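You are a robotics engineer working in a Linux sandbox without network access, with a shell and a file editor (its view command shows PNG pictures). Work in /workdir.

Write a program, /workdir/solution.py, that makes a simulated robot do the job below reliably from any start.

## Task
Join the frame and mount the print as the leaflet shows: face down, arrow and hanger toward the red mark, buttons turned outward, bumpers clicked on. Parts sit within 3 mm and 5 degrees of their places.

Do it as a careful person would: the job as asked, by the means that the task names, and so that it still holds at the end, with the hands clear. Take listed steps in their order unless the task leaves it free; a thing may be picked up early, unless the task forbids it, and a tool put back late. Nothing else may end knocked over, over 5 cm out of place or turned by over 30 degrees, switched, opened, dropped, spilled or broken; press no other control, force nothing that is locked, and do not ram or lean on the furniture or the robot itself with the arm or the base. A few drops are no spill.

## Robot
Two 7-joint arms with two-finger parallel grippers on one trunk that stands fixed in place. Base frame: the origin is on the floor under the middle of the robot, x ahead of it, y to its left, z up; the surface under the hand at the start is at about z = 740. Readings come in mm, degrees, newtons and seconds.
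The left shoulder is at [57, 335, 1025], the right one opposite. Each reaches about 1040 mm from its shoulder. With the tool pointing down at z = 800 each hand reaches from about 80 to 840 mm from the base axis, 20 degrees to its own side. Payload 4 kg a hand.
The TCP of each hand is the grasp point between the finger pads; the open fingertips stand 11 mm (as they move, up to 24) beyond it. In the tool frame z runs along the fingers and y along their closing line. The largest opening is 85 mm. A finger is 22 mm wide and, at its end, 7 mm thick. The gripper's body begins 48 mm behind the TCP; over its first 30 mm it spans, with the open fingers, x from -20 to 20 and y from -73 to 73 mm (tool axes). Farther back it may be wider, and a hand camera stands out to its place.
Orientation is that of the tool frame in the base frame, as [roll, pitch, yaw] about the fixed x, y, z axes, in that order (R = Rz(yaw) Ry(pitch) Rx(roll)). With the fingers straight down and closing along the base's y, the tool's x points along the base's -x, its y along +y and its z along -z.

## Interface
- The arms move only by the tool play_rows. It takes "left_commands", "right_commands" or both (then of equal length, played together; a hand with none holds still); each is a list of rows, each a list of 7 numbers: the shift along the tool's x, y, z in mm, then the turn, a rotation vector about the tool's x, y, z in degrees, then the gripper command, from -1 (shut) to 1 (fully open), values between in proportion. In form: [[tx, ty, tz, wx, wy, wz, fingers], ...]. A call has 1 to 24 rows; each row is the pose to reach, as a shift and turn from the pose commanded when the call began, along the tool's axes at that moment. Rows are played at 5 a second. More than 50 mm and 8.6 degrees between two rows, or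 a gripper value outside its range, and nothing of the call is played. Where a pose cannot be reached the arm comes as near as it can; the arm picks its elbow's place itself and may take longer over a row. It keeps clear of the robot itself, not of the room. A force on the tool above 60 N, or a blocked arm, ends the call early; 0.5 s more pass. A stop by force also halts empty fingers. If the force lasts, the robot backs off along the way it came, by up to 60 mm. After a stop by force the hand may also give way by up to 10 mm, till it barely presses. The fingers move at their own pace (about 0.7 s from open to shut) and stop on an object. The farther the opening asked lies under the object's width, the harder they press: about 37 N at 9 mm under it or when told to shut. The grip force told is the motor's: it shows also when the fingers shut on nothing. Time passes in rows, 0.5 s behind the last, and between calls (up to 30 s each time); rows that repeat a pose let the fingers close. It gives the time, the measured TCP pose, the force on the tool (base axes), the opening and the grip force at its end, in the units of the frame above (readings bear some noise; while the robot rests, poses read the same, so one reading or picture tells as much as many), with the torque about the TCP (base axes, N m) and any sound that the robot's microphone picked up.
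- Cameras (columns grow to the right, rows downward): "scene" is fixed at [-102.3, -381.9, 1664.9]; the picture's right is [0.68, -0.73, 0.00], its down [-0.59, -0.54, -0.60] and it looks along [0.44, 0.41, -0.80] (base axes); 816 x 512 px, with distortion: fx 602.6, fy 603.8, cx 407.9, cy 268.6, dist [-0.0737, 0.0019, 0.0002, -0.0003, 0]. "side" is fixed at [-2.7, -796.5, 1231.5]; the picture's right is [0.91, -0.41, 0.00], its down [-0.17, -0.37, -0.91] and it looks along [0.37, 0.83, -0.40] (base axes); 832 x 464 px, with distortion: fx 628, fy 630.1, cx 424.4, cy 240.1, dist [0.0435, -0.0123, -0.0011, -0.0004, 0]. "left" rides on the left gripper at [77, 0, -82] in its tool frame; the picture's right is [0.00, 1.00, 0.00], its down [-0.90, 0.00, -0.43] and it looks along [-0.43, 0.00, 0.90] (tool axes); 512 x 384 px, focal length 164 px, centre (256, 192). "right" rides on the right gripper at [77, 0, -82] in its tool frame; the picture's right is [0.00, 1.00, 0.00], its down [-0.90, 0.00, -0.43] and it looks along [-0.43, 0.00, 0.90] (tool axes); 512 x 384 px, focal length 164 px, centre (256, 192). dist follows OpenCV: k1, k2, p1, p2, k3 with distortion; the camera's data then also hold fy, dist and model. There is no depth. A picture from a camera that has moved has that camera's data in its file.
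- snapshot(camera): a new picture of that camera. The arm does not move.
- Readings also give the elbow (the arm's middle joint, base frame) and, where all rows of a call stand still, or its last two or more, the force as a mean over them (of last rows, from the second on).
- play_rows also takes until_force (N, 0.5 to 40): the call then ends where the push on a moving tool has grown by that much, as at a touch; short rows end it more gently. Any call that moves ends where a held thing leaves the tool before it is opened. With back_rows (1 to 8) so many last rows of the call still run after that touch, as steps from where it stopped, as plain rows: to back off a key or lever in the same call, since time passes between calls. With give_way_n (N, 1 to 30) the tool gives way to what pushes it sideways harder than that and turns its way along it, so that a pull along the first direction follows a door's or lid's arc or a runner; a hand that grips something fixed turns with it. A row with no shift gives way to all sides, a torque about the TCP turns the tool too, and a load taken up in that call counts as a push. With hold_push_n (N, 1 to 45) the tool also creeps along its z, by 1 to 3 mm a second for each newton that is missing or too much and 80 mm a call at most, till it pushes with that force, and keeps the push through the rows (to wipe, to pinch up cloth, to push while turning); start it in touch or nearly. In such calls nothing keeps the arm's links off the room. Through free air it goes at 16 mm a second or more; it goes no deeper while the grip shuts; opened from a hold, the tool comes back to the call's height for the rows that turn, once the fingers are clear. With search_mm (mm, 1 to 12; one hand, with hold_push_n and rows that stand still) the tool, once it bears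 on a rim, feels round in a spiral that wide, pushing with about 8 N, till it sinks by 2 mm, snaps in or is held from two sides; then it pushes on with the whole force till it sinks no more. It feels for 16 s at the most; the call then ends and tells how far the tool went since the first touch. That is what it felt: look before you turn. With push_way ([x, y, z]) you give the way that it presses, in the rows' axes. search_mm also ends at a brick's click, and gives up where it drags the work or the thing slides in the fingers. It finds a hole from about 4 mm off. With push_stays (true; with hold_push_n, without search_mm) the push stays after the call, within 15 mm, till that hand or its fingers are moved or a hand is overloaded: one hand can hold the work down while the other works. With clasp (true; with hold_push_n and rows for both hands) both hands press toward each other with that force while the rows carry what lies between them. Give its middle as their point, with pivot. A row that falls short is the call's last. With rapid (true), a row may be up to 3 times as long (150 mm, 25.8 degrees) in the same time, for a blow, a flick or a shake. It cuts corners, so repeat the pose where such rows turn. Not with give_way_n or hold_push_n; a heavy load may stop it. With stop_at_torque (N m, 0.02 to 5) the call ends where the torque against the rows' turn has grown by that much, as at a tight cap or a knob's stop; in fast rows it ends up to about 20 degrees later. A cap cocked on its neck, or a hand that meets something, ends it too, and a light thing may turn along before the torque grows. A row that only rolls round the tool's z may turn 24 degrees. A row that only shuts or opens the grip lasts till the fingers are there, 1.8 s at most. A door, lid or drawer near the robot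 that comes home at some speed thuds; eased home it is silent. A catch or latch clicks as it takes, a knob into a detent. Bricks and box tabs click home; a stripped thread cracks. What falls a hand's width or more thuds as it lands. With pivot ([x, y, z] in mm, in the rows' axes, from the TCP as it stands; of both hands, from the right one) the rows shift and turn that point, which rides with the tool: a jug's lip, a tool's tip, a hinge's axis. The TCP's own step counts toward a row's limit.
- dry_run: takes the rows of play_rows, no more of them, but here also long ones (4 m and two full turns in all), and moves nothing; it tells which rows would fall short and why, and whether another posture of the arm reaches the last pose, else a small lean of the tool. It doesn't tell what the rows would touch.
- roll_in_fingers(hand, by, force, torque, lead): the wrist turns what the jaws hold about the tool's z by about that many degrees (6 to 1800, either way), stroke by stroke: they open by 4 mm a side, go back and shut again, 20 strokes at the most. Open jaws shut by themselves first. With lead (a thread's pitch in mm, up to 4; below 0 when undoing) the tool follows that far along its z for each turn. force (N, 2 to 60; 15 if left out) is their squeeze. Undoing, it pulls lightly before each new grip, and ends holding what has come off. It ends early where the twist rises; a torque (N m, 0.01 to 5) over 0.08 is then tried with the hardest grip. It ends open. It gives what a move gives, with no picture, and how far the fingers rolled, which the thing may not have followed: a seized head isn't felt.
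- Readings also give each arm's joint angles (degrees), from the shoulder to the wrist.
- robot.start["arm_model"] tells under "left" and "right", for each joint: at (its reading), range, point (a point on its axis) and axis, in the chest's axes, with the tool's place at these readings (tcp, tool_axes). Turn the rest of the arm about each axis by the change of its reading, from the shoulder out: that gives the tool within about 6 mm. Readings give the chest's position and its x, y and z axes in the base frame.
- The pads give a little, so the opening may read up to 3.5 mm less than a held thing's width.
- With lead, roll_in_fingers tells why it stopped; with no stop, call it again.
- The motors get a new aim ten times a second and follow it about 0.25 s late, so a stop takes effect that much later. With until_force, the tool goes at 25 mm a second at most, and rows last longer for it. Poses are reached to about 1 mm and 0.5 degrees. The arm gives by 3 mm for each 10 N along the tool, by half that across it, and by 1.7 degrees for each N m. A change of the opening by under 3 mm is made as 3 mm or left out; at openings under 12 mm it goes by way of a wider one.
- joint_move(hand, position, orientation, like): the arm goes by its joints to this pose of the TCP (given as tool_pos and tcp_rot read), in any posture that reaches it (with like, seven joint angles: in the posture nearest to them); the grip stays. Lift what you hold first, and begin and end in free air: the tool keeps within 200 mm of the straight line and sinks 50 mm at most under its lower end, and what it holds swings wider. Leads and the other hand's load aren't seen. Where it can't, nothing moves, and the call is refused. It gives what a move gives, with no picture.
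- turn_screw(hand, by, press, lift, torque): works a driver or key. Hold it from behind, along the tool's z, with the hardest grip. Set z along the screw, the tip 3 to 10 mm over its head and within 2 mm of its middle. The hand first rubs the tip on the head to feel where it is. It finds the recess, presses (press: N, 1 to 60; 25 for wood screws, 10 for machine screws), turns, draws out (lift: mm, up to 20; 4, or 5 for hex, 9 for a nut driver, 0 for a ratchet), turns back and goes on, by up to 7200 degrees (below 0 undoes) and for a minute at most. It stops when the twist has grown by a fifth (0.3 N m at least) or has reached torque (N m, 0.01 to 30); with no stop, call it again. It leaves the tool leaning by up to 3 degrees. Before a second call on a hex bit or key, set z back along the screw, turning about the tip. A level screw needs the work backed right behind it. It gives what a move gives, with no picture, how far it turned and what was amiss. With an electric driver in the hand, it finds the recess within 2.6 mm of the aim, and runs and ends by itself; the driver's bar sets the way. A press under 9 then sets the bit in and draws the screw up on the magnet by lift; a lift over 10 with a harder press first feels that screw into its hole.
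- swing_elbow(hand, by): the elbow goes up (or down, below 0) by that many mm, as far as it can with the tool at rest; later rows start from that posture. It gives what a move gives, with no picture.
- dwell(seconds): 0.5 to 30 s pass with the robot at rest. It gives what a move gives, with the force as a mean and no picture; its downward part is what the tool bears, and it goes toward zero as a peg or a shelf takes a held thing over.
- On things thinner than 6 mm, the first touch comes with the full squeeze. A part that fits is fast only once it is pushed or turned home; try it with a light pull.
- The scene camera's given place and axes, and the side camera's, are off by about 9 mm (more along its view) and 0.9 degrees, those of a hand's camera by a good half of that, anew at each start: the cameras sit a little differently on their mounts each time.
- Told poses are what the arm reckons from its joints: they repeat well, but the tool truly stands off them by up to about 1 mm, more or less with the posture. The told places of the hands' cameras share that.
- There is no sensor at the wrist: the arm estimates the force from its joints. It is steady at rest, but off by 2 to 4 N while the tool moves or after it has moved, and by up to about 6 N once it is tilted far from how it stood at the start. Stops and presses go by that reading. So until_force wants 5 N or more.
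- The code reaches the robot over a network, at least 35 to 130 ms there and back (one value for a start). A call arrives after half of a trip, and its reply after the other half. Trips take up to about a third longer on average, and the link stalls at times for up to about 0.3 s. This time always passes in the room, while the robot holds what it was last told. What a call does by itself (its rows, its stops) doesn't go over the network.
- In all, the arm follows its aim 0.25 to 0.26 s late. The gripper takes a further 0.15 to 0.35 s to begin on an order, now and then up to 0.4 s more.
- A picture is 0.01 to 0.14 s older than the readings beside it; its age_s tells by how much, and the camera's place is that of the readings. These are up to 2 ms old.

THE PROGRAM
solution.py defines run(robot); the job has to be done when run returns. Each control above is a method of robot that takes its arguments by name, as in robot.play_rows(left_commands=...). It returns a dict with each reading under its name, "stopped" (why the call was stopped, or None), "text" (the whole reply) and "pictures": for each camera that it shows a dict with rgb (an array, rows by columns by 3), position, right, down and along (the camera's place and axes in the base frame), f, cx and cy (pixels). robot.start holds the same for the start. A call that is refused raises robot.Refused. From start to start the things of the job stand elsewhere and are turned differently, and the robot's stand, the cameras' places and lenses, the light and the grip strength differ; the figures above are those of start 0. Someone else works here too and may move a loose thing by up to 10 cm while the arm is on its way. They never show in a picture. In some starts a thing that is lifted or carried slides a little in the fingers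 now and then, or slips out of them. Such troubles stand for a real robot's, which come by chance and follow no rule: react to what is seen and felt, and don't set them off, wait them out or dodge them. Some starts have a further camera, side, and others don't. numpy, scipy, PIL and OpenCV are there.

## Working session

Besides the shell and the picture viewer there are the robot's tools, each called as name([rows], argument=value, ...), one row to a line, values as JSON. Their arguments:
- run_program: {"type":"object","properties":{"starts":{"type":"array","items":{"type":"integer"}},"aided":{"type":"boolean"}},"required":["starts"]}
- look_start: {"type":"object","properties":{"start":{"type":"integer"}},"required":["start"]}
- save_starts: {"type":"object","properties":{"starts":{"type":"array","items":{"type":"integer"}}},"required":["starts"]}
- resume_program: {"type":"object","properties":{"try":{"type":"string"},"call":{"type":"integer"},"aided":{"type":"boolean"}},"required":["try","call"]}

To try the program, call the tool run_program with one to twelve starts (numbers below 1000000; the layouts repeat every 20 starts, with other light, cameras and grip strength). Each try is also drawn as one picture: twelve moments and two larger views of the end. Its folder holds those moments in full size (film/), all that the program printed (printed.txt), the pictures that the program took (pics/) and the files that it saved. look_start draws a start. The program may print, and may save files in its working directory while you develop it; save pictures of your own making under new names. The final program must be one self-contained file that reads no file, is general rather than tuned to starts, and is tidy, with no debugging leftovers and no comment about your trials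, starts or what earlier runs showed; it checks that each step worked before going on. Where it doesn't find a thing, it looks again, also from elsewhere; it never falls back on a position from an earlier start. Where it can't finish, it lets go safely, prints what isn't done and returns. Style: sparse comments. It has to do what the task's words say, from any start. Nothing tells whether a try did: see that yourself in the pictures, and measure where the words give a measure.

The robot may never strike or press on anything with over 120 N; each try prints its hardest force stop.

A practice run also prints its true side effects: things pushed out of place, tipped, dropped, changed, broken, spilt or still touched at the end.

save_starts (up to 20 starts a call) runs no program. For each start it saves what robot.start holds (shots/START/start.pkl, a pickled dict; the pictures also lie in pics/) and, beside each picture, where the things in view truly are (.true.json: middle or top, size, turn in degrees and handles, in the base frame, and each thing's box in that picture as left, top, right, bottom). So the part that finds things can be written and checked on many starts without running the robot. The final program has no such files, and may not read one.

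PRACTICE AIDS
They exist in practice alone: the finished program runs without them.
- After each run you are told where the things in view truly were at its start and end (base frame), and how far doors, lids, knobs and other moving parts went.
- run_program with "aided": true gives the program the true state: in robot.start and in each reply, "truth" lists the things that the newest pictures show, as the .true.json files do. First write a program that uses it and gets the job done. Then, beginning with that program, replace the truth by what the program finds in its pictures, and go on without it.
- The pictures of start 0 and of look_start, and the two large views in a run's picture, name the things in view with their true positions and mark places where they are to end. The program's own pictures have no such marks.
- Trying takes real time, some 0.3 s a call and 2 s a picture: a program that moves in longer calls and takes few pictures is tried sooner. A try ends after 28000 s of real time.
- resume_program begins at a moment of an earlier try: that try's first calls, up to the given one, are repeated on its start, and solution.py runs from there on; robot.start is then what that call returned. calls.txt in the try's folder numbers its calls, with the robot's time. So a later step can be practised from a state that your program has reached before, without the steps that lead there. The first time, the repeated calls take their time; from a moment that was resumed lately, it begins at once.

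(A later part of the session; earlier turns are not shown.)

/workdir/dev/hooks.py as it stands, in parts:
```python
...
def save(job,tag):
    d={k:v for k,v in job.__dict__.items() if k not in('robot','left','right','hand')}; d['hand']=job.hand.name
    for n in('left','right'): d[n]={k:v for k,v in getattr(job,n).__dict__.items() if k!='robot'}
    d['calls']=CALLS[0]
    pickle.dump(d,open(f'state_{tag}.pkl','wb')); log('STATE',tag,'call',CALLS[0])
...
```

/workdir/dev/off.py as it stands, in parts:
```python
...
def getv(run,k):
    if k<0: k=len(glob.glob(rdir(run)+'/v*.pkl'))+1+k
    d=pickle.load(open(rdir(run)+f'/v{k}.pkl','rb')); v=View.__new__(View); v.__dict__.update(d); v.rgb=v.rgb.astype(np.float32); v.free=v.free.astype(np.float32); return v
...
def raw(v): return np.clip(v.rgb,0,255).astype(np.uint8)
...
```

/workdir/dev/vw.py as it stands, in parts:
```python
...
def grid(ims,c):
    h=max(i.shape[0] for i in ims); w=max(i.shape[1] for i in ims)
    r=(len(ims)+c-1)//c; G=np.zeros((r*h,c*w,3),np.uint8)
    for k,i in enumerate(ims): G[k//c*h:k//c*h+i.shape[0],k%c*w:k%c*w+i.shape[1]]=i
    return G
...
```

```bash
cd /workdir; cat src/d_sheet.py src/d_small.py src/d_space.py src/f_keys.py
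```

```text
def outline_strength(view, a, b):
    """For lines from a to b: the sum of the colour steps across them, and the count of the points seen."""
    ends = view.pix(np.stack([a, b], -2))
    way = ends[..., 1:, :] - ends[..., :1, :]
    uv = ends[..., :1, :] + np.linspace(0.05, 0.95, 24)[:, None] * way
    across = 0.8 * way[..., ::-1] * [1, -1] / np.linalg.norm(way, axis=-1, keepdims=True)
    left, right = (sample(view.soft, (uv + k * across).reshape(-1, 24, 2)) for k in (1, -1))
    step = np.abs(left - right).sum(-1).reshape(uv.shape[:-1])
    seen = sample(view.free, uv.reshape(-1, 24, 2)).reshape(step.shape)
    return np.array([(seen * step / (step + 25)).sum(-1), seen.sum(-1)])


def find_sheets(views, jig):
    """Where sheets stand upright on the board's left end: x and y from the jig, best first."""
    def strength(xs, ys):
        feet = np.stack(np.broadcast_arrays(xs[:, None], ys, BOARD - jig[2]), -1)
        corners = [placed(feet + [0, y, z], jig) for y, z in ((-90, 30), (-90, 130), (90, 130), (90, 30))]
        sides = [sum(outline_strength(view, a, b) for view in views) for a, b in zip(corners, corners[1:])]
        return np.prod([total / (count + 12) for total, count in sides], 0) ** (1 / 3)

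    xs, ys = np.arange(-200, 135, 1.5), np.arange(225, 360, 1.5)
    scores, out = strength(xs, ys), []
    for _ in range(4):
        i, j = np.unravel_index(scores.argmax(), scores.shape)
        fine = np.arange(-4, 4.1, 0.5)
        weight = strength(xs[i] + fine, ys[j] + fine) ** 8
        out.append((*(np.r_[xs[i], ys[j]] + [weight.sum(1) @ fine, weight.sum(0) @ fine] / weight.sum()), scores[i, j]))
        scores[np.abs(xs - xs[i]) < 35] = 0
    return out


def face(views, foot, side):
    """The tints of a standing sheet's face toward -x or +x, from the view that has it most squarely."""
    view = min(views, key=lambda v: abs(local(v.eye, foot)[0] - 70 * side))
    uv = view.pix(placed(np.stack(np.broadcast_arrays(0, np.arange(-80, 81)[:, None], np.arange(25, 126)), -1), foot))
    return sample(tints(view, 0.5), uv)[sample(view.free, uv) > 0.99]


def name_sheets(views, feet):
    """Acrylic, mount, print and back in this order, each with whether the face that has to lie up is toward +x."""
    def edge_tint(foot):
        view = min(views, key=lambda v: abs(local(v.eye, foot)[0]))
        strip = np.median(view.plan(tints(view, 0.5), foot + [0, 0, 130, 0], (4, 60), 0.5)[0], 1)
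        return strip[strip[:, 0].argmax(), 1]

    def reds(foot):
        return [np.sum((t[:, 1] > 0.7) & (t[:, 2] < 0.3)) for t in (face(views, foot, side) for side in (-1, 1))]

    acrylic, *cards, back = sorted(feet, key=edge_tint)
    mount, picture = sorted(cards, key=lambda foot: max(reds(foot)))
    near = face(views, back, -1)
    bare = np.sum((near[:, 1] < 0.35) & (near[:, 2] > 0.8)) < 200
    return (acrylic, False), (mount, False), (picture, np.argmax(reds(picture)) == 1), (back, bare)
def bowtie(length, end, neck):
    return np.array([[length, end, 0], [0, neck, 0], [-length, end, 0], [-length, -end, 0], [0, -neck, 0], [length, -end, 0]]) / 2


SOCKET = bowtie(18.4, 11.5, 6.5)
KEY = np.r_[bowtie(18, 11, 6) + [0, 0, 13], bowtie(18, 11, 6)]
WINGS = np.array([[0, 1, 4, 5, 6, 7, 10, 11], [1, 2, 3, 4, 7, 8, 9, 10]])
DISC = np.array([6.9 * rz(a)[:, 0] + [0, 0, 10.5] for a in range(0, 360, 45)])


def wings(view, points):
    """The outline of a key: what each wing shows beyond the other."""
    uv = view.pix(points).astype(np.float32)
    return np.array([link for own, other in (WINGS, WINGS[::-1]) for link in own[hull(view, points[own])]
                     if cv2.pointPolygonTest(cv2.convexHull(uv[other]), tuple(map(float, uv[link].mean(0))), True) < -0.2])


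def unlike(view, kind):
    """How far each pixel's colour is from a part's; shade counts less than hue."""
    return np.linalg.norm((tints(view, 0.5) - np.float32(kind.tint)) * np.float32([0.1, 1, 1]), axis=2)


def grey(view):
    t = tints(view, 1.0)
    return -np.minimum(np.linalg.norm(t[..., 1:] - np.float32(KEYS.tint[1:]), axis=2), 0.2) - 0.1 * (t[..., 0] - 3.7) ** 2


def specks(view, kind):
    """The pixels of small spots that have the part's colour, each with a score for how well it stands alone."""
    at = np.r_[view.eye[:2], FLOOR, 0]
    off, seen, grid = view.plan(unlike(view, kind), at, (230, 230), 1)
    shade, _, _ = view.plan(tints(view), at, (230, 230), 1)
    around = cv2.morphologyEx(cv2.GaussianBlur(off, (0, 0), 1), cv2.MORPH_CLOSE, cv2.getStructuringElement(cv2.MORPH_ELLIPSE, (29, 29)))
    spot = seen & (off < 0.6 * around) & (np.abs(shade[..., 0] - kind.tint[0]) < 0.7)
    count, labels, stats, _ = cv2.connectedComponentsWithStats(cv2.morphologyEx(np.uint8(spot), cv2.MORPH_OPEN, np.ones((5, 5))))
    border = ndimage.binary_dilation(~seen, iterations=2)
    for k in range(1, count):
        blob = labels == k
        if 60 < stats[k, 4] < 900 and stats[k, 2:4].max() < 45 and not border[blob].any() and np.percentile(off[blob], 20) < 0.06:
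            away = cv2.distanceTransform(np.uint8(~blob), cv2.DIST_L2, 3)
            ring = shade[(away > 4) & (away < 8) & seen][:, 1:]
            even = (np.linalg.norm(ring - np.median(ring, 0), axis=1) < 0.1) & (np.linalg.norm(ring - kind.tint[1:], axis=1) > 0.06)
            yield view.pix(at[:3] + grid[blob].mean(0)), even.mean()


def fit_key(view, foot):
    return fit([view], lambda x: placed(KEY, x), foot, [3, 3, 0, 15], dark, (4, 2.5, 2), wings, 2.0)


def fit_bumper(view, foot):
    return fit([view], lambda x: placed(DISC, x), foot, [3, 3, 0, 0], pale, (5, 3, 2))


# A way to lie: the outline from above and its height, the extent along x and y, the period in yaw, the fingertips' height.
Lie = namedtuple("Lie", "outline level length width period tips")
Kind = namedtuple("Kind", "name tint feature refit lies")
KEYS = Kind("key", (4.25, 0.025, 0.015), grey, fit_key, (
    Lie(lambda x, y: (abs(x) < 9) & (abs(y) < 3 + 0.28 * abs(x)), 13, 18, 11, 180, 6.5),
    Lie(lambda x, y: (abs(x) < 6.5) & (abs(y) < 9), 11, 13, 18, 180, 4),
    Lie(lambda x, y: (abs(x) < 6.5) & (abs(y) < 5.5), 18, 13, 11, 180, 6.5)))
BUMPERS = Kind("bumper", (5.35, 0.02, 0.025), pale, fit_bumper, (
    Lie(lambda x, y: np.hypot(x, y) < 6.3, 11, 0, 14, 15, 2),
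    Lie(lambda x, y: abs(np.hypot(x, y) - 4.7) < 2.3, 11, 0, 14, 15, 2),
    Lie(lambda x, y: (abs(x) < 5.5) & (abs(y) < np.minimum(6.7, 9.5 + 0.9 * x)), 8, 11, 14, 360, 3)))


def match_lie(view, foot, kind):
    """Tells from straight above how a small part lies: the match's score, the part's foot and the lie."""
    def crisp(image):
        return cv2.GaussianBlur(image, (0, 0), 2.5) - cv2.GaussianBlur(image, (0, 0), 8)

    image, tries = kind.feature(view), []
    for lie in kind.lies:
        model = crisp(np.float32(lie.outline(*np.mgrid[-48:49, -48:49] / 4)))
        for yaw in range(0, lie.period, 4):
            at = np.r_[foot[:3], yaw]
            scores = cv2.matchTemplate(crisp(view.plan(image, at + [0, 0, lie.level, 0], (21, 21), 0.25)[0]), model, cv2.TM_CCOEFF_NORMED)
            x, y = np.array(np.unravel_index(scores.argmax(), scores.shape)) / 4 - 9
            tries.append((scores.max(), beside(at, x, y, 0), lie))
    return max(tries, key=lambda t: t[0])


BLADE = np.array([[9, 3.4, 0], [-6.9, 4.1, 0], [-6.9, -4.1, 0], [9, -3.4, 0]])
BUTTONS = (54, -40, 0), (0, -79, -90), (-54, -40, 180), (-54, 40, 180), (0, 79, 90), (54, 40, 0)
STUDS = (-38, -68), (-38, 68)


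def brass(view):
    return view.rgb[..., 1] - view.rgb[..., 2]


def fit_button(view, shut):
    """The button's pivot and the way its blade points, from the place that it has when turned outward."""
    tries = [fit([view], lambda x: placed(BLADE, x), shut - [0, 0, 0, a], [2, 2, 0, 15], brass, (5, 3, 2), loop(4)[:3], 4.0) for a in (0, 30, 60, 90)]
    return max(tries, key=lambda t: t[1])


def find_stud(view, guess):
    """The middle of the stud's grey top, or None."""
    rgb, _, grid = view.plan(view.rgb, guess, (7, 7), 0.25)
    steel = cv2.GaussianBlur(rgb[..., 2] - 0.5 * rgb[..., 0], (0, 0), 2)
    low, high = np.median(steel), steel.max()
    spot = steel > (low + high) / 2
    if high - low < 15 or not 4 < spot.sum() / 16 < 25:
        return None
    return np.r_[placed(grid[spot].mean(0), guess), guess[3]]




def lattice(xs, ys, zs):
    return box(*(np.linspace(a, b, int((b - a) / 5) + 2) for a, b in (xs, ys, zs)))


@cache
def gripper(gap):
    """Points that fill the hand and its camera, in the tool's axes."""
    t, g = tip(gap), gap / 2
    half = np.concatenate([lattice((-11, 11), (g, g + 7.5), (t - 12, t)), lattice((-11, 11), (g, g + 13), (t - 36, t - 12)),
                           lattice((-18, 18), (g, g + 28), (-48, t - 36)), lattice((-20, 20), (0, 64 + gap / 9), (-78, -48)),
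                           lattice((30, 100), (0, 24), (-125, -68)), lattice((-64, -30), (0, 20), (-125, -83)),
                           lattice((30, 90), (0, 48), (-168, -135))])
    barrel = [[r * np.cos(a), r * np.sin(a), z] for a in np.arange(0, 6.28, 0.13)
              for r, z in ((39, -78), (39, -100), (42, -125), (50, -150), (50, -180), (55, -220), (60, -260), (60, -300))]
    return np.concatenate([half, half * [1, -1, 1], barrel])


def clearance(pose, points, blocks):
    """The least distance of the hand from upright blocks: (place of the top's middle, half length, half width)."""
    points = pose[:3] + points @ axes(pose).T
    least = np.inf
    for top, *half in blocks:
        p = local(points, top)
        out = np.c_[np.abs(p[:, :2]) - half, p[:, 2]]
        least = min(least, (np.linalg.norm(np.maximum(out, 0), axis=1) + np.minimum(out.max(1), 0)).min())
    return least

    def small_parts(self, view, kind):
        """The feet of what may be loose parts of this kind, each with a score."""
        out = []
        for uv, even in specks(view, kind):
            for level in TOP, self.stack, FLOOR, BOARD, TABLE:
                foot = view.ground(uv, level + (10 if kind is BUMPERS else 7))
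                foot[2] = level
                if self.ground(foot) == level:
                    x, y, _ = local(foot, self.jig)
                    bracket = level == FLOOR and abs(x) > 55 and abs(y) > 80 and kind is BUMPERS
                    if even > 0.4 and -222 < x < 160 and not bracket and all(apart(foot, p) > 9 for p in self.passed):
                        out.append((even, foot))
                    break
        return out

    def examine(self, spot, kind, sighted=False):
        """Looks straight down on a spot; gives the foot and the lie of the part there, or None."""
        self.use(self.reaching(np.r_[spot[:2], 830])).opening = 30
        view = self.look_down(spot)
        feet = [foot for _, foot in self.small_parts(view, kind) if apart(foot, spot) < 18] or [spot] * sighted
        score, foot, lie = max((match_lie(view, foot, kind) for foot in feet), key=lambda t: t[0], default=(0, None, None))
        log('examined', spot, score, foot, lie and kind.lies.index(lie))
        return (foot, lie) if score > 0.55 else None

    def find_part(self, kind, hand):
        """Looks where the last part was left, and then round the jig; the parts in this hand's reach come first."""
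        spots = [(-20, -70, 905, 0), (-20, 70, 905, 0), (0, 0, 905, 90 * hand.side), (0, 70, 905, 270), (0, -90, 905, 90), (-90, 0, 905, 0),
                 (60, 0, 905, 180), (0, -250, 905, 90), (-60, 280, 960, 0), (20, 280, 960, 180), (-60, -280, 905, 0)]
        last, self.last = self.last, None
        if last is not None:
            found = self.examine(last, kind)
            if found:
                return found
            x, y, _ = local(last[:3], self.jig)
            spots.insert(0, (min(x, 20), y, 930, 90 * hand.side))
        for least in 0.85, 0.4:
            tried = []
            for spot in spots:
                self.use(hand if hand.margin(self.at(*spot)) > -60 else self.reaching(self.at(*spot)))
                parts = self.small_parts(self.visit(*spot), kind)
                log('specks', [np.r_[f, e] for e, f in parts])
                for even, foot in sorted(parts, key=lambda p: -p[0] - (hand.margin(p[1] + [0, 0, 50]) > 20)):
                    if even > least and all(apart(foot, p) > 8 for p in tried):
                        tried.append(foot)
                        found = self.examine(foot, kind, sighted=True)
                        if found:
                            return found
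        raise Trouble(f"a {kind.name} was not found")

    def plan_pinch(self, hand, foot, tips, sides, pitches):
        """The cost, pose and opening for fingertips over a foot; sides are (yaw, width, length, cost). Skew and lean find room."""
        plans = [(cost + abs(skew) / 24 + abs(pitch - pitches[0]) / 20 + 2 * bool(skew or pitch - pitches[0]) + hand.twist(yaw) / 200,
                  yaw + skew, pitch, width, width + 8 + length * abs(np.sin(np.radians(skew))))
                 for side, width, length, cost in sides for yaw in hand.yaws(side, 360)
                 for skew in ((0, 12, -12, 24, -24) if length else (0,)) for pitch in pitches if hand.twist(yaw + skew) <= 150]
        best = np.inf, None, None
        for cost, yaw, pitch, width, opening in sorted(plans):
            pose = np.r_[0, 0, 0, yaw, rz(yaw)[:2, 1] * pitch]
            pose[:3] = foot[:3] + [0, 0, max(tips, 0.9 + 11 * abs(np.sin(np.radians(pitch))))] - tip(width) * axes(pose)[:, 2]
            if cost < best[0] and hand.margin(pose, pose[4:]) > 0:
                room = self.room(pose, opening)
                best = min(best, (cost + 4 * max(3 - room, 0) + 0.5 * max(6 - room, 0), pose, opening), key=lambda t: t[0])
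        return best

    def pinch(self, foot, pose, opening, refit):
        """Lifts a small part, after a last look if it stands upright; gives the place of its foot from the tool, or None."""
        hand = self.hand
        hand.opening = opening
        self.travel(pose + [0, 0, 55, 0, 0, 0])
        self.last = foot
        if refit:
            seen, share = refit(hand.look(), foot)
            log('pinch', pose, opening, 'seen', seen, seen - foot, share)
            if share < 0.4 or apart(seen, foot) > 5:
                return None
            foot, pose = seen, pose + np.r_[seen - foot, 0, 0]
        hand.settle(pose[:3] + [0, 0, 20], pose[3])
        held = not hand.height(pose[2], step=4, until_force=7) and 9 < hand.grip(0) < 21
        grip = np.r_[local(foot[:3], hand.pose), 0] * [1, 0, 1, 0]
        log('grip', grip, hand.gap)
        if not held:
            hand.grip(opening)
        hand.height(max(pose[2] + 25, 828))
        return grip if held else None

    def put_down(self, pitch=None):
        """Stands the held part inside the frame, with the tool at its present lean or at a new one."""
        hand, spot = self.hand, self.at(-15, 0, self.stack)
        if pitch is None:
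            pitch = hand.want[4:] @ rz(hand.want[3])[:2, 1]
        sides = [(a, hand.gap, 0, abs(wrap(a - hand.want[3])) / 180 - hand.margin(spot + [0, 0, 20, 0], rz(a)[:2, 1] * pitch) / 100)
                 for a in self.jig[3] + np.arange(0, 360, 45)]
        _, pose, _ = self.plan_pinch(hand, spot, 0, sides, [pitch])
        self.travel(pose + [0, 0, 18, 0, 0, 0])
        hand.height(pose[2] - 3, step=2, until_force=6)
        hand.grip(hand.gap + 10)
        hand.height(828)
        self.last = spot

    def fetch(self, kind, hand):
        """Lifts a part upright and square with this hand. One that cannot be taken so is first set right inside the frame."""
        for _ in range(12):
            foot, lie = self.find_part(kind, hand)
            upright, plans = lie is kind.lies[0], []
            along = [(foot[3] + a, lie.width, lie.length, 0) for a in range(0, 360, min(lie.period, 180))]
            across = [(foot[3] + a, lie.length, lie.width, 2.5) for a in (90, 270) if lie.length]
            for h in self.left, self.right:
                cost, *plan = self.plan_pinch(h, foot, lie.tips, along + across, (0, 12, -12, 22, -22))
                plans.append((cost + 5 * (h is not hand) + 10 * (not upright), h, *plan, None))
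                if not upright:
                    cost, *plan = self.plan_pinch(h, foot, lie.tips, [(foot[3] + a, lie.width, 0, 0) for a in range(0, 360, lie.period)], [-25])
                    plans.append((cost + 2 * (h is not hand), h, *plan, 50))
            cost, taker, pose, opening, tumble = min(plans, key=lambda p: p[0])
            log('plan', cost, taker.name, pose, opening, tumble)
            if pose is None:
                self.passed.append(foot)
                continue
            self.use(taker)
            grip = self.pinch(foot, pose, opening, kind.refit if upright else None)
            if grip is None:
                continue
            square = not pose[4:].any() and abs(wrap(pose[3] - foot[3], lie.period)) < 1 and hand.gap < lie.width + 1.5
            if upright and taker is hand and square:
                return grip
            self.put_down(tumble)
        raise Trouble(f"a {kind.name} could not be picked up")

    def drop_try(self):
        self.last = self.hand.pose[:3] + tip(0) * axes(self.hand.pose)[:, 2]
        self.hand.let_go()

    def insert_key(self, grip, socket):
        """Dips one corner in, slides it into the socket's corner and stands the key up; tells whether it sank."""
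        hand = self.hand
        socket[3] = hand.yaws(socket[3], 180)[0]
        self.travel(np.r_[beside(socket, 10 - grip[0], 0, 24 - grip[2]), 0, 0])
        seen, share = fit([hand.look()], lambda x: placed(SOCKET, x), socket, [2, 2, 0, 0], lambda v: -v.rgb[..., 0], (4, 2, 2), loop(6))
        log('socket', seen - socket, share)
        if share < 0.5:
            return False
        socket[:2] = seen[:2]
        way = max(np.array(CORNERS) * [0.6, 0.8], key=lambda w: hand.margin(socket + [0, 0, 30, 0], rz(socket[3])[:, :2] @ [-12 * w[1], 12 * w[0]]))

        def put(along, z, tilt, **how):
            hand.carry(grip, beside(socket, *(along * way), z), (-tilt * way[1], tilt * way[0]), **how)
        put(-2.8, 6, 12)
        put(-2.8, -2.3, 12, step=2, bears=True)
        put(2.8, -2.3, 12, step=1.5, bears=True)
        put(2.2, -3.5, 0, rate=2, bears=True)
        put(0.3, -7.5, 0, step=2, bears=True)
        log('sunk', hand.pose[2] + grip[2] - TOP, hand.force)
        return hand.pose[2] + grip[2] < TOP - 4

    def key_home(self, socket):
        """Presses down a key that stands in the socket; tells whether one is in it and flush."""
        hand = self.use(self.reaching(socket + [0, 0, 50, 0]))
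        hand.opening = 30
        view = self.look_down(socket)
        off, _, _ = view.plan(unlike(view, KEYS), socket, (5, 1.5), 0.5)
        log('socket colour', np.median(off))
        if np.median(off) > 0.09:
            return False
        self.travel(np.r_[socket[:2], 828, hand.yaws(socket[3], 180)[0], 0, 0])
        rise = self.feel(socket, TOP)
        for force, more in (40, 0), (45, 0), (45, 2):
            if rise > 10.5:
                break
            self.press(force, more)
            rise = self.feel(socket, TOP)
            if rise < 1:
                break
        hand.height(828)
        return rise < 2

    def set_key(self, socket):
        hand = self.reaching(socket + [0, 0, 50, 0])
        for _ in range(6):
            try:
                if not self.insert_key(self.fetch(KEYS, hand), socket):
                    hand.height(828)
                    self.put_down()
                    continue
                hand.grip(hand.gap + 10)
                self.last = socket
            except Upset:
                self.drop_try()
            if apart(self.last, socket) < 25 and self.key_home(socket):
                self.passed.append(socket)
                self.last = None
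                return
        raise Trouble("a key did not go into its socket")

    def join_frame(self):
        self.use(self.right)
        self.sight_jig()
        self.passed = []
        for socket in sorted((self.at(81.1 * i, 106.1 * j, TOP, -45 * i * j) for i, j in CORNERS), key=self.right.margin):
            self.set_key(socket)
```

```bash
cd /workdir; cat src/g_sheets.py src/h_back.py src/y_run.py; cat dev/hooks.py dev/none.py dev/off.py dev/st.py dev/vw.py dev/ed.py
```

```text
    def level_tool(self, roll, pitch, bank=0):
        """The tool points along the jig's y, down by pitch; at roll 0 its camera is on top, at 90 toward the red mark."""
        return rz(self.jig[3]) @ turn([0, bank, 0]) @ turn([90 - pitch, 0, 0]) @ rz(-90 - roll) @ DOWN

    def turn_round(self, x, y, thick):
        """The left hand lifts a sheet out of its rack by the top edge and turns it half round."""
        hand = self.left
        hand.opening = 26
        hand.go(self.at(x, y, 960), self.jig[3] + 90, (0, 0))
        hand.height(BOARD + 145 + tip(2))
        if hand.height(BOARD + 110 + tip(2), step=5, until_force=7) or hand.grip(0) < 0.4 * thick:
            raise Trouble("a sheet was not gripped by its top edge")
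        hand.shift([0, 0, 140])
        hand.go(yaw=self.jig[3] + 270)

    def take_sheet(self, x, y, reverse, thick):
        """The right hand takes a sheet by its near edge and brings it over the frame."""
        hand, R, end = self.use(self.right), self.level_tool(0, 0), np.array([0, 0, tip(2) - BITE])
        z = BOARD + 103 + 140 * reverse
        hand.go(self.at(0, 0, 930), self.jig[3] - 90)
        if reverse:
            self.turn_round(x, y, thick)
        hand.opening = 26
        hand.bring(end, self.at(x, y - 135, z + 60), R)
        hand.bring(end, self.at(x, y - 120, z), R)
        if hand.bring(end, self.at(x, y - 90, z), R, step=5, until_force=7) or hand.grip(0) < 0.4 * thick:
            raise Trouble("a sheet was not gripped by its near edge")
        log('edge', hand.gap)
        if reverse:
            self.left.grip(30)
            self.left.shift([0, 0, 60])
            self.park(self.left)
        hand.height(max(z, 905), step=15)
        hand.go(self.at(max(x, -110), -30, 930))
        hand.lower_elbow(920)  # with a high elbow the wrist would flip over in the roll
        hand.bring(np.zeros(3), self.at(38, -80, 930), self.level_tool(90, 15))

    def lay_sheet(self, thick, level):
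        """The far edge goes in first, corner ahead; the lower finger then lets the near edge down like a shoehorn."""
        hand, corner = self.right, np.array([27, 0, tip(2) - BITE + 180])

        def put(x, y, z, bank, **how):
            hand.bring(corner, self.at(x, y, z + thick / 2), self.level_tool(90, 25, bank), **how)
        put(59, 80, TOP + 40, 10)
        put(59, 80, TOP + 8, 10)
        log(things(self))
        put(59, 80, level + 3, 10, step=3, bears=True)
        put(68.5, 80, level + 3, 10, step=2, bears=True)
        put(68, 80, level + 3, 0, rate=2, bears=True)
        put(66, 88, level + 1, 0, step=2, bears=True)
        put(65.5, 88, level - 1.5, 0, step=2, bears=True)
        hand.grip(40)
        down = -np.sign(axes(hand.want)[2, 1])
        for pitch, slope, depth in (32, 14, 12), (42, 9.5, 12), (60, 7.5, 11), (75, 6.5, 10):
            edge = self.at(38, 88 - 180 * np.cos(np.radians(slope)), LIP + 180 * np.sin(np.radians(slope)) + 1)
            hand.bring([0, 20 * down, tip(40) - depth], edge, self.level_tool(90, pitch), step=5, rate=4, bears=True)
        for y, z in (-93, 2), (-93, -1), (-89, -1):
            hand.bring([0, 20 * down, tip(40)], self.at(38, y, TOP + z), self.level_tool(90, 90), step=1.5, rate=4, bears=True)
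        hand.height(835)

    def sweep(self, way, wall):
        """Both fingertips slide inward over one side of the frame, and push a sheet that rides on it into the rebate."""
        side = self.at(0, 0, TOP, way)
        start, end = beside(side, wall + 32, 0, tip(70)), beside(side, wall + 10, 0, 0)
        hand = self.use(self.reaching(start + [0, 0, 20, 0]))
        hand.opening = 70
        self.travel(np.r_[start[:2], start[2] + 16, hand.yaws(side[3], 180)[0], 0, 0])
        hand.height(start[2] - 4, step=3, until_force=6)
        log('sweep', way, hand.pose[2] - start[2])
        hand.go([*end[:2], hand.pose[2] - 0.3], step=3, until_force=12)
        hand.height(828)

    def lies_flat(self, level):
        hand = self.use(self.right)
        self.travel(np.r_[self.at(0, 0, max(hand.want[2], 828))[:3], hand.yaws(self.jig[3], 90)[0], 0, 0])
        flat = all(self.feel(self.at(x, y, 0), level) < 2.5 for x, y in ((-50, 0), (38, -76)))
        hand.height(835)
        return flat

    def bed_sheet(self, level):
        for way, wall in ((180, 66), (270, 91), (0, 66), (90, 91)) * 3:
            if self.lies_flat(level):
                return
            self.sweep(way, wall)
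        raise Trouble("a sheet does not lie flat in the frame")

    def mount_sheet(self, thick):
        self.use(self.right)
        self.sight_jig()
        level = max(self.stack, LIP)
        self.take_sheet(*self.sheets[0], thick)
        self.sheets.pop(0)
        self.lay_sheet(thick, level)
        self.bed_sheet(level + thick)
        self.stack = level + thick

    def mount_print(self):
        self.mount_sheet(1)
        view = self.sight_jig()
        t, seen, grid = view.plan(tints(view), self.at(0, 0, self.stack), (60, 60), 1)
        arrow = grid[seen & (t[..., 1] > 0.6) & (t[..., 2] < 0.3)]
        log('arrow', len(arrow), arrow.mean(0))
        if len(arrow) < 60 or arrow[:, 0].mean() < 0:
            raise Trouble("the print's arrow is not seen toward the red mark")

    def swing_button(self, button, by):
        """The fin is taken toward its tail, so that the fingers clear the frame as they turn."""
        hand = self.hand
        yaw = next(a for a in hand.yaws(button[3], 180) if hand.twist(a + by) <= 150)
        hand.go(beside(button, -5, 0, 47), yaw)
        hand.settle(beside(button, -5, 0, 12 + tip(3)), within=0.5)
        hand.height(button[2] + 1.5 + tip(3), step=2, until_force=6)
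        if hand.pose[2] - tip(3) < TOP + 1.5 and hand.grip(0) > 1.5:
            pivot = np.r_[placed([5, 0, 0], np.r_[hand.want[:3], button[3]]), button[3]]
            arc = np.linspace(0, by, int(abs(by) / 6) + 2)[1:]
            poses = [np.r_[placed([-5, 0, 0], pivot + [0, 0, 0, a]), yaw + a, 0, 0] for a in arc]
            hand.play(poses, bears=True)
            hand.want = poses[-1]

    def turn_button(self, shut):
        hand = self.use(self.reaching(shut + [0, 0, 50, 0]))
        hand.opening = 8
        for slack in range(4, 10):
            button, share = fit_button(self.look_down(shut), shut)
            left = wrap(shut[3] - button[3])
            log('button', local(button[:3], shut), left, share)
            if share < 0.5:
                hand.go(yaw=hand.yaws(hand.want[3] + 45, 90)[0])
            elif -10 < left < slack:
                return
            else:
                with suppress(Upset):
                    self.swing_button(button, min(left, 91) + 2)
                hand.grip(8)
                hand.height(828)
        raise Trouble("a button did not turn outward")

    def turn_buttons(self):
        self.sight_jig()
        for x, y, yaw in BUTTONS:
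            self.turn_button(self.at(x, y, self.stack + 1, yaw))

    def slip_on(self, grip, stud):
        """Sets the held bumper over its stud; tells whether it sank."""
        hand = self.hand
        seen = find_stud(self.look_down(stud), stud)
        if seen is None:
            return False
        log('stud', seen - stud)
        stud[:] = *seen[:3], hand.yaws(self.jig[3], 90)[0]
        hand.carry(grip, beside(stud, 0, 0, 14))
        hand.settle(beside(stud, -grip[0], 0, 5 - grip[2]), within=0.4)
        hand.shift([0, 0, -12], step=1.5, until_force=6)
        log('foot', hand.pose[2] + grip[2] - self.stack, hand.force, local(hand.pose[:3], stud))
        return hand.pose[2] + grip[2] < self.stack + 4

    def bumper_home(self, stud):
        """Presses on a bumper that stands over the stud; tells whether it has clicked on."""
        hand = self.hand
        for force, more in (35, 0), (45, 0), (45, 2), (0, 0):
            stands = abs(self.feel(stud, self.stack + 11)) < 2.5
            if not (stands and force) or "snap" in hand.heard:
                break
            self.press(force, more)
        hand.height(828)
        return stands and "snap" in hand.heard

    def set_bumper(self, stud):
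        hand = self.reaching(stud + [0, 0, 50, 0])
        for _ in range(6):
            hand.heard = ""
            try:
                if not self.slip_on(self.fetch(BUMPERS, hand), stud):
                    hand.height(828)
                    self.put_down()
                    continue
                hand.grip(hand.gap + 8)
                self.last = stud
            except Upset:
                self.drop_try()
            if apart(self.last, stud) < 15 and self.hand is hand and self.bumper_home(stud):
                self.passed.append(stud)
                self.last = None
                return
        raise Trouble("a bumper did not click on")

    def set_bumpers(self):
        self.sight_jig()
        self.passed = []
        for x, y in STUDS:
            self.set_bumper(self.at(x, y, self.stack + 6))


def run(robot):
    job = Job(robot)
    steps = [("finding the jig and the sheets", job.survey), ("laying the mouldings", job.lay_frame), ("pressing in the keys", job.join_frame),
             ("laying in the acrylic", partial(job.mount_sheet, 2)), ("laying in the mount", partial(job.mount_sheet, 2)),
             ("laying in the print", job.mount_print), ("laying in the back", partial(job.mount_sheet, 3)),
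             ("turning the buttons", job.turn_buttons), ("clicking on the bumpers", job.set_bumpers)]
    try:
        while steps:
            steps[0][1]()
            save(job, len(steps))
            steps.pop(0)
    except (Trouble, robot.Refused) as why:
        print(f"Stopped, as {why}. Not done: {', '.join(name for name, _ in steps)}.")
    for hand in job.hand, job.left, job.right:
        with suppress(Trouble, robot.Refused):
            if steps and hand.opening == 0:
                hand.let_go()
            job.park(hand)

import pickle, sys, os, time as _t
np.set_printoptions(precision=2,suppress=True,linewidth=220)
def log(*a):
    with open('log.txt','a') as f: print(' '.join(str(x) for x in a).replace('  ',' ').replace('  ',' ').replace('  ',' '),file=f)
_play=Hand.play
def play(s,poses,**how):
    goal=np.array(poses[-1])
    try: r=_play(s,poses,**how)
    except Exception as e:
        log('!!',s.name[0],goal,'pose',s.pose,repr(e)[:300]); raise
    log(f'#{CALLS[0]}',s.name[0],goal,'err',s.pose-goal,'gap',s.gap,'F',s.force,'T',np.array(s.robot.last[s.name+'_torque']),how or '','TOUCH' if r else '',[l[:110] for l in s.robot.last['text'].split('\n') if not l.startswith(('time_s','left_','right_','chest','stops so')) and 'as was asked' not in l and 'joints allow' not in l] or '','q',np.array(s.robot.last[s.name+'_joint angles']).round().astype(int))
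    return r
Hand.play=play
_look=Hand.look; NV=[0]; CALLS=[0]
def look(s):
    v=_look(s); NV[0]+=1
    d=dict(v.__dict__); d.pop('soft',0); d['rgb']=v.rgb.astype(np.uint8); d['free']=v.free.astype(np.uint8)
    pickle.dump(d,open(f'v{NV[0]}.pkl','wb')); log('VIEW',NV[0],s.name,v.pose); return v
Hand.look=look
class Count:
    def __init__(s,r): s.r=r; s.start=r.start; s.Refused=r.Refused
    def __getattr__(s,n):
        f=getattr(s.r,n)
        def g(**k):
            o=f(**k); CALLS[0]+=1; s.last=o; return o
        return g
def save(job,tag):
    d={k:v for k,v in job.__dict__.items() if k not in('robot','left','right','hand')}; d['hand']=job.hand.name
    for n in('left','right'): d[n]={k:v for k,v in getattr(job,n).__dict__.items() if k!='robot'}
    d['calls']=CALLS[0]
    pickle.dump(d,open(f'state_{tag}.pkl','wb')); log('STATE',tag,'call',CALLS[0])
def load(robot,path):
    job=Job(Count(robot)); d=pickle.load(open('/workdir/runs/'+path+'.pkl','rb')); CALLS[0]=d.pop('calls')
    for n in('left','right'): getattr(job,n).__dict__.update(d.pop(n))
    job.__dict__.update(d); job.hand=getattr(job,d['hand']); return job
def things(job):
    if 'truth' not in job.hand.robot.start: return ''
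    o=job.hand.robot.snapshot(camera=job.hand.name)
    return [(t['name'][:7],t['centre'],t.get('yaw'),t.get('tilt')) for t in o.get('truth',[]) if t.get('tilt',0)%90 and 'button'!=t['name'][-6:]]
def match(robot,pattern):
    import glob
    def off(d):
        n=pickle.load(open(d,'rb'))['calls']
        return abs(float(open(os.path.dirname(d)+'/calls.txt').read().split('\n')[n-1].split()[1])-robot.start['time_s'])
    ds=sorted(glob.glob('/workdir/runs/'+pattern+'.pkl'),key=off); log('MATCH',robot.start['time_s'],[(d[14:-4],round(off(d),2)) for d in ds[:3]])
    assert off(ds[0])<2
    return load(robot,ds[0][14:-4])

_run=run
def run(robot):
    try: _run(Count(robot))
    except Exception:
        import traceback; log(traceback.format_exc()); raise
from sol import *; import vw, pickle, time, glob
np.set_printoptions(precision=2,suppress=True,linewidth=200)
class H: pass
def startv(s,name,mount=np.zeros(6)):
    class Rb: start=pickle.load(open(f'../shots/{s}/start.pkl','rb'))
    h=Hand(Rb,name); h.mount=mount; return View(Rb.start['pictures'][name],h)
def draw(v,lines=(),s=2,col=(0,255,255),im=None):
    if im is None: im=vw.up(np.clip(v.rgb,0,255).astype(np.uint8),s)
    for L in lines:
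        for a,b in (v.pix(L)+.5)*s-.5:
            if np.abs([a,b]).max()<1e4: cv2.line(im,tuple(np.round(a*16).astype(int)),tuple(np.round(b*16).astype(int)),col,1,cv2.LINE_AA,4)
    return im
def planim(v,at,half,res):
    im,seen,g=v.plan(v.rgb,np.array(at,float),half,res); return np.clip(im,0,255).astype(np.uint8)[::-1,::-1]
def rdir(run):
    if isinstance(run,tuple): return f'/workdir/runs/{run[0]:03d}_start{run[1]}'
    return sorted(glob.glob(f'/workdir/runs/{run:03d}_*'))[0]
def getv(run,k):
    if k<0: k=len(glob.glob(rdir(run)+'/v*.pkl'))+1+k
    d=pickle.load(open(rdir(run)+f'/v{k}.pkl','rb')); v=View.__new__(View); v.__dict__.update(d); v.rgb=v.rgb.astype(np.float32); v.free=v.free.astype(np.float32); return v
def state(run,tag): return pickle.load(open(rdir(run)+f'/state_{tag}.pkl','rb'))
def raw(v): return np.clip(v.rgb,0,255).astype(np.uint8)
import json
def truth(s):
    out={}
    for f in glob.glob(f'/workdir/shots/{s%20}/pics/*.true.json'):
        d=json.load(open(f)); d=d if isinstance(d,list) else [x for v in d.values() if isinstance(v,list) for x in v]
        for t in d: out[(t['name'],tuple(t.get('centre',t.get('top',[]))))]=t
    return list(out.values())
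import sys,glob,re,numpy as np
for r in sorted(glob.glob(f'/workdir/runs/{sys.argv[1]}_*')):
    L=open(r+'/log.txt').read().split('\n'); ph=[l for l in L if l.startswith('STATE')]
    c=lambda p:sum(l.startswith(p) for l in L)
    ex=[float(l.split(']')[1].split()[0]) for l in L if l.startswith('examined')]
    fl=sum(1 for l in L if re.match(r'#\d+ r',l) and ' 0. 0. ] err' in l and int(l.split('q [')[-1].strip(' ]').split()[5])<0)
    print(r[14:],'calls',[int(l.split()[3]) for l in ph],'held',c('held'),'exam',len(ex),'min %.2f'%min([e for e in ex if e>0] or [0]),'grip',c('grip'),'sweep',c('sweep'),'button',c('button'),'stray',c('stray'),'flip',fl,'short',sum('out of reach' in l for l in L))
    for l in L:
        if l.startswith('!!') or 'Error' in l: print('    ',l[:260])
    p=open(r+'/printed.txt').read().strip()
    if p: print('    >',p[-200:])
import numpy as np, cv2, pickle
def load(p): return pickle.load(open(p,'rb'))
def proj(pic,P):
    d=np.asarray(P,float)-np.array(pic['position']); z=d@np.array(pic['along'])
    x=d@np.array(pic['right'])/z; y=d@np.array(pic['down'])/z
    if 'dist' in pic:
        k=pic['dist']; r2=x*x+y*y; f=1+k[0]*r2+k[1]*r2*r2
        x,y=x*f+2*k[2]*x*y+k[3]*(r2+2*x*x), y*f+k[2]*(r2+2*y*y)+2*k[3]*x*y
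    return np.stack([pic['cx']+pic['f']*x,pic['cy']+pic.get('fy',pic['f'])*y],-1)
def rect(pic,o,ex,ey,w,h,s):
    j,i=np.meshgrid(np.arange(int(w*s))/s,np.arange(int(h*s))/s)
    P=np.array(o)+j[...,None]*np.array(ex)+i[...,None]*np.array(ey)
    uv=proj(pic,P).astype(np.float32)
    return cv2.remap(pic['rgb'],uv[...,0]-.5,uv[...,1]-.5,cv2.INTER_CUBIC)
def top(pic,cx,cy,z,w,h,s):
    "x up, y left"
    return rect(pic,[cx+h/2,cy+w/2,z],[0,-1,0],[-1,0,0],w,h,s)
def save(n,im): cv2.imwrite('/workdir/view/'+n+'.png',np.ascontiguousarray(im[...,::-1]))
def grid(ims,c):
    h=max(i.shape[0] for i in ims); w=max(i.shape[1] for i in ims)
    r=(len(ims)+c-1)//c; G=np.zeros((r*h,c*w,3),np.uint8)
    for k,i in enumerate(ims): G[k//c*h:k//c*h+i.shape[0],k%c*w:k%c*w+i.shape[1]]=i
    return G
def up(im,s): return cv2.resize(im,None,fx=s,fy=s,interpolation=cv2.INTER_CUBIC)
def sub(f,a,b):
    f='/workdir/src/'+f; s=open(f).read(); assert s.count(a)==1,(f,a,s.count(a)); open(f,'w').write(s.replace(a,b))
def cut(f,a,b,new):
    f='/workdir/src/'+f; s=open(f).read(); i=s.index(a); j=s.index(b,i) if b else len(s); open(f,'w').write(s[:i]+new+s[j:])
```

```bash
cd /workdir; ls runs/043_start35; cut -c1-230 runs/043_start35/printed.txt | awk '/VIEW 18/{p=1} p' | head -70
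```

```text
calls.txt
film
film.png
log.txt
pics
printed.txt
solution.py
state_9.pkl
v1.pkl
v10.pkl
v11.pkl
v12.pkl
v13.pkl
v14.pkl
v15.pkl
v16.pkl
v17.pkl
v18.pkl
v19.pkl
v2.pkl
v20.pkl
v21.pkl
v22.pkl
v23.pkl
v24.pkl
v25.pkl
v26.pkl
v27.pkl
v28.pkl
v29.pkl
v3.pkl
v30.pkl
v4.pkl
v5.pkl
v6.pkl
v7.pkl
v8.pkl
v9.pkl
```

```bash
cd /workdir; cut -c1-260 runs/043_start35/log.txt | awk '/VIEW 17/{p=1} p' | head -50; cat runs/043_start35/printed.txt
```

```text
VIEW 17 left [544.19 395. 929.1 0. -0. -0. ]
sheets [ 6.3 295.21 0.54 91.64 295.48 0.53 -165.16 295.51 0.49 -78.26 295.02 0.45]
named [-165.16 295.51 0. -78.26 295.02 0. 6.3 295.21 1. 91.64 295.48 0. ]
STATE 9 call 67
#68 l [544.55 394.9 940. 0. 0. 0. ] err [-0.66 -0.4 0.1 -0. -0. -0. ] gap 85.3 F [-0.7 1.1 -2. ] T [-0.06 -0.02 -0.08] q [-41 43 -60 86 38 74 156]
#69 l [ 420. 430. 1070. 90. 0. 0.] err [-0.21 -0.3 0.8 0.5 0.2 -0.2 ] gap 85.3 F [ 0.3 0.8 -1.9] T [-0.04 -0.04 0.12] q [-53 13 -47 91 10 79 95]
#70 r [ 387.59 -220.11 960. -90. 0. 0. ] err [-1.09 0.21 -0.7 0.1 -0.1 0.1 ] gap 85.3 F [ 1.2 0.2 -0.8] T [-0.09 0.31 -0.07] q [ -8 14 -32 111 9 58 62]
VIEW 18 right [ 387.43 -220.5 959.1 -89.9 -0. 0. ]
#73 r [ 571.31 -238.22 840. -100.75 0. 0. ] err [ 0.29 0.32 0.1 0.05 -0.02 0.41] gap 85.3 F [1.1 0.7 0.2] T [-0.19 0.33 -0.09] q [ -3 43 -22 87 18 54 55]
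VIEW 19 right [ 571.53 -238.47 839.43 -100.6 -0.06 0.21]
moulding [ 571.31 -238.22 771. -100.75] [ 572.64 -258.3 771. 77.78]
#76 r [ 572.64 -258.3 840. -102.22 0. 0. ] err [-0.34 0.5 0.4 0.22 0.17 -0.14] gap 85.3 F [1.2 0.1 0.9] T [ 0. 0.34 -0.13] q [ -5 42 -21 88 18 53 56]
VIEW 20 right [ 572.69 -258.72 839.4 -102. 0. 0. ]
moulding [ 572.64 -258.3 771. 77.78] [ 572.46 -261.25 771. 77.68]
#79 r [ 572.46 -261.25 798.46 -102.32 0. 0. ] err [ 0.24 -0.35 -0.36 0.22 0. 0. ] gap 42.4 F [2.9 0.8 0.8] T [-0.17 0.45 -0.02] q [ -4 46 -20 90 19 48 55]
#80 r [ 572.46 -261.25 782.55 -102.32 0. 0. ] err [ 0.04 -0.55 0.14 0.22 0. 0. ] gap 42.4 F [1.4 0.3 0. ] T [ 0.02 0.28 -0.06] {'until_force': 8} q [ -4 48 -19 90 20 46 54]
#81 r [ 572.46 -261.25 782.55 -102.32 0. 0. ] err [ 0.24 -0.05 -0.06 -0.08 0. 0. ] gap 0.0 F [ 1.8 -0.5 0. ] T [ 0.02 0.29 -0.08] {'bears': True} q [ -4 48 -19 90 20 46 54]
#82 r [ 572.46 -261.25 782.55 -102.32 0. 0. ] err [ 0.44 -0.05 -0.16 -0.08 0. 0. ] gap 35.9 F [ 1.8 -0.4 -0.1] T [ 0.02 0.29 -0.08] {'bears': True} q [ -4 48 -19 90 20 46 54]
#83 r [ 572.46 -261.25 830. -102.32 0. 0. ] err [-0.06 0.45 0.3 -0.08 0.1 -0.02] gap 35.9 F [ 0.3 0.2 -0.3] T [0. 0.14 0.09] q [ -5 43 -21 88 18 52 56]
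#84 r [ 572.46 -261.25 840. -102.32 0. 0. ] err [ 0.04 0.35 -0.2 -0.08 -0.02 -0.1 ] gap 85.3 F [0.9 0.3 0.3] T [-0.12 0.28 -0.15] q [ -5 42 -21 88 18 53 56]
VIEW 21 right [ 572.81 -261.13 839.2 -102.4 -0.02 -0.1 ]
moulding [ 572.46 -261.25 771. 77.68] [ 351.27 -236.74 771. 89.48]
#87 r [ 351.27 -236.74 840. -90.52 0. 0. ] err [-0.37 0.34 -0.4 -0.18 -0. -0.2 ] gap 85.3 F [ 1.9 -1.1 -1.1] T [ 0.11 0.25 -0.07] q [ -3 23 -26 129 19 32 52]
VIEW 22 right [ 351.57 -236.89 838.7 -90.8 -0. -0.1 ]
moulding [ 351.27 -236.74 771. 89.48] [ 352.3 -199.57 771. -89.99]
#91 r [ 352.3 -199.57 840. -269.99 0. 0. ] err [ 0.5 -0.13 -0.3 0.09 -0. 0. ] gap 85.3 F [ 1.3 -0.1 0. ] T [ 0.04 0.25 -0.24] q [ 42 22 23 127 -16 33 -97]
VIEW 23 right [ 353.17 -199.6 839.1 -269.9 -0. 0. ]
moulding [ 352.3 -199.57 771. -89.99] [ 352.02 -200.76 771. -90.07]
#94 r [ 352.02 -200.76 798.46 -270.07 0. 0. ] err [-0.12 -0.54 0.04 -0.23 -0.1 0.1 ] gap 42.0 F [1.6 0.3 1.2] T [-0.13 0.25 0.02] q [ 38 28 19 130 -21 25 -92]
#95 r [ 352.02 -200.76 782.55 -270.07 0. 0. ] err [-0.22 0.56 0.04 -0.23 -0.1 0.1 ] gap 42.0 F [ 0.9 1.1 -0.1] T [-0.27 0.19 -0.02] {'until_force': 8} q [ 36 31 17 130 -23 22 -90]
#96 r [ 352.02 -200.76 782.55 -270.07 0. 0. ] err [ 0.08 0.26 -0.06 -0.23 -0.1 0.1 ] gap 27.9 F [1. 1.4 1.1] T [-0.23 0.21 -0.05] {'bears': True} q [ 36 31 17 130 -23 22 -90]
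#97 r [ 352.02 -200.76 830. -270.07 0. 0. ] err [-0.12 -0.24 0.6 -0.23 -0.1 0.1 ] gap 27.9 F [1.2 0. 0. ] T [-0.04 0.24 -0.01] q [ 42 24 23 128 -17 32 -96]
#98 r [ 417.56 129.89 830. -270. 0. 0. ] err [-0.66 1.11 -0.3 0.1 -0. 0.1 ] gap 27.9 F [ 0.9 -2.5 -1.3] T [ 0.17 -0.04 0.04] q [ 64 50 22 74 -19 61 -129]
VIEW 24 right [ 417.42 130.2 829. -269.9 -0. 0.1 ]
held [ -0.26 0.08 -11.5 -179.77] [ 0.71 0.46 -10.45 -179.93 -0.18] 0.9323671497584541
#102 r [417.57 99.89 830. -90.08 0. 0. ] err [ 0.13 0.01 -0.5 0.28 -0.1 -0.3 ] gap 27.9 F [1.6 1.3 0.9] T [-0.29 0.38 -0.01] q [ 38 48 -23 79 21 57 25]
#103 r [494.11 98.61 816.46 -90.07 -2.5 -0. ] err [ 0.09 -0.31 -0.26 0.26 0.3 0.29] gap 27.9 F [ 0.8 -0.5 -0.6] T [-0.16 0.18 -0.14] q [ 36 56 -22 63 21 66 33]
#104 r [494.11 98.61 800.16 -90.07 -2.5 -0. ] err [-0.21 0.09 -0.16 -0.13 -0.1 -0.09] gap 27.9 F [1.2 0.1 0.2] T [-0.22 0.32 0. ] {'until_force': 8} q [ 36 57 -21 64 22 65 32]
#105 r [494.11 104.11 800.16 -90.07 -2.5 -0. ] err [-0.11 -1.61 -0.36 -0.33 -0.2 0.02] gap 27.9 F [ 0.2 -2.7 0.8] T [-0.14 0.05 -0.06] {'bears': True} q [ 37 58 -21 62 22 65 31]
#106 r [494.11 103.11 795. -90.07 0. 0. ] err [ 0.49 -1.41 -0.1 -0.03 -0.4 0.1 ] gap 27.9 F [-0.3 -2.6 0.2] T [-0.21 0.25 0.06] {'bears': True} q [ 35 57 -22 65 21 62 32]
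#107 r [494.11 102.61 789.5 -90.07 0. 0. ] err [ 0.49 -0.91 3. -0.23 -0.1 -0.1 ] gap 27.9 F [-0.1 -2. 6.7] T [-0.68 0.3 0. ] {'bears': True} q [ 35 57 -22 66 21 61 32]
#108 r [501.11 100.61 791.5 -90.07 0. 0. ] err [-3.41 1.29 1.1 0.17 -0.1 0.3 ] gap 27.9 F [-2.7 0.5 2. ] T [-0.62 0.52 0.08] {'bears': True} q [ 34 58 -22 65 21 62 33]
#109 r [501.11 100.61 791.5 -90.07 0. 0. ] err [-3.41 1.39 1.2 0.17 -0. 0.3 ] gap 42.0 F [1.1 0.1 0.3] T [-0.17 0.41 -0.02] {'bears': True} q [ 34 58 -22 65 21 61 33]
#110 r [501.11 100.61 828.6 -90.07 0. 0. ] err [-0.51 0.19 -0.4 0.17 -0. 0.3 ] gap 42.0 F [-0.3 -0.6 -0.7] T [-0.05 0.06 0.01] q [ 34 55 -23 63 20 66 34]
#111 r [497.57 99.89 828.6 -90.07 0. 0. ] err [-0.27 0.01 -0.5 -0.23 -0.1 -0.4 ] gap 42.0 F [ 0.5 -0.1 0. ] T [-0.01 0.2 -0.06] q [ 34 54 -22 64 20 64 33]
#112 r [497.57 99.89 828.6 -90.07 0. 0. ] err [-0.07 0.21 -0.1 -0.13 -0. -0.3 ] gap 0.0 F [0.2 1.5 0.7] T [-0.24 0.22 -0.05] {'bears': True} q [ 34 55 -22 64 20 65 33]
#113 r [497.57 99.89 797.6 -90.07 0. 0. ] err [-0.17 -0.19 7. -0.13 -0.1 -0.3 ] gap 0.0 F [0.4 0.7 1.3] T [-0.29 0.2 0.03] {'until_force': 9} TOUCH q [ 34 56 -22 66 21 62 32]
felt 0.0
#114 r [497.4 99.7 835. -90.07 0. 0. ] err [ 0. 0.2 -0.4 -0.13 0.3 0.2 ] gap 0.0 F [ 0.6 0.6 -0.2] T [-0.2 0.2 0.04] q [ 34 54 -23 64 20 65 33]
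#115 r [ 387.59 -220.11 960. -90. 0. 0. ] err [ 0.21 -0.19 0.1 -0.1 0. 0.2 ] gap 85.3 F [0.3 1.7 0.2] T [-0.3 0.21 -0.07] q [ -6 13 -29 110 8 58 63]
Traceback (most recent call last):
  File "solution.py", line 1503, in run
    job=Job(Count(robot)); job.survey(); save(job,9); job.lay_frame(); save(job,8); job.park(job.hand)
                                                      ~~~~~~~~~~~~~^^
  File "solution.py", line 1035, in lay_frame
    self.lay_moulding(half, self.at(*spot))
    ~~~~~~~~~~~~~~~~~^^^^^^^^^^^^^^^^^^^^^^
  File "solution.py", line 1013, in lay_moulding
    grip, yaw = self.take_moulding(half, goal)
                ~~~~~~~~~~~~~~~~~~^^^^^^^^^^^^
  File "solution.py", line 935, in take_moulding
    raise Trouble("a moulding was not found")
<run_path>.Trouble: a moulding was not found
```

```bash
cd /workdir/dev; cat > /tmp/a.py <<'E'
from off import *
r=(43,35)
vw.save('a',vw.grid([raw(getv(r,k)) for k in (18,19,20,21,22,23)],3))
E
cp /tmp/a.py a_.py; python3 a_.py
```

```text
(no output)
```

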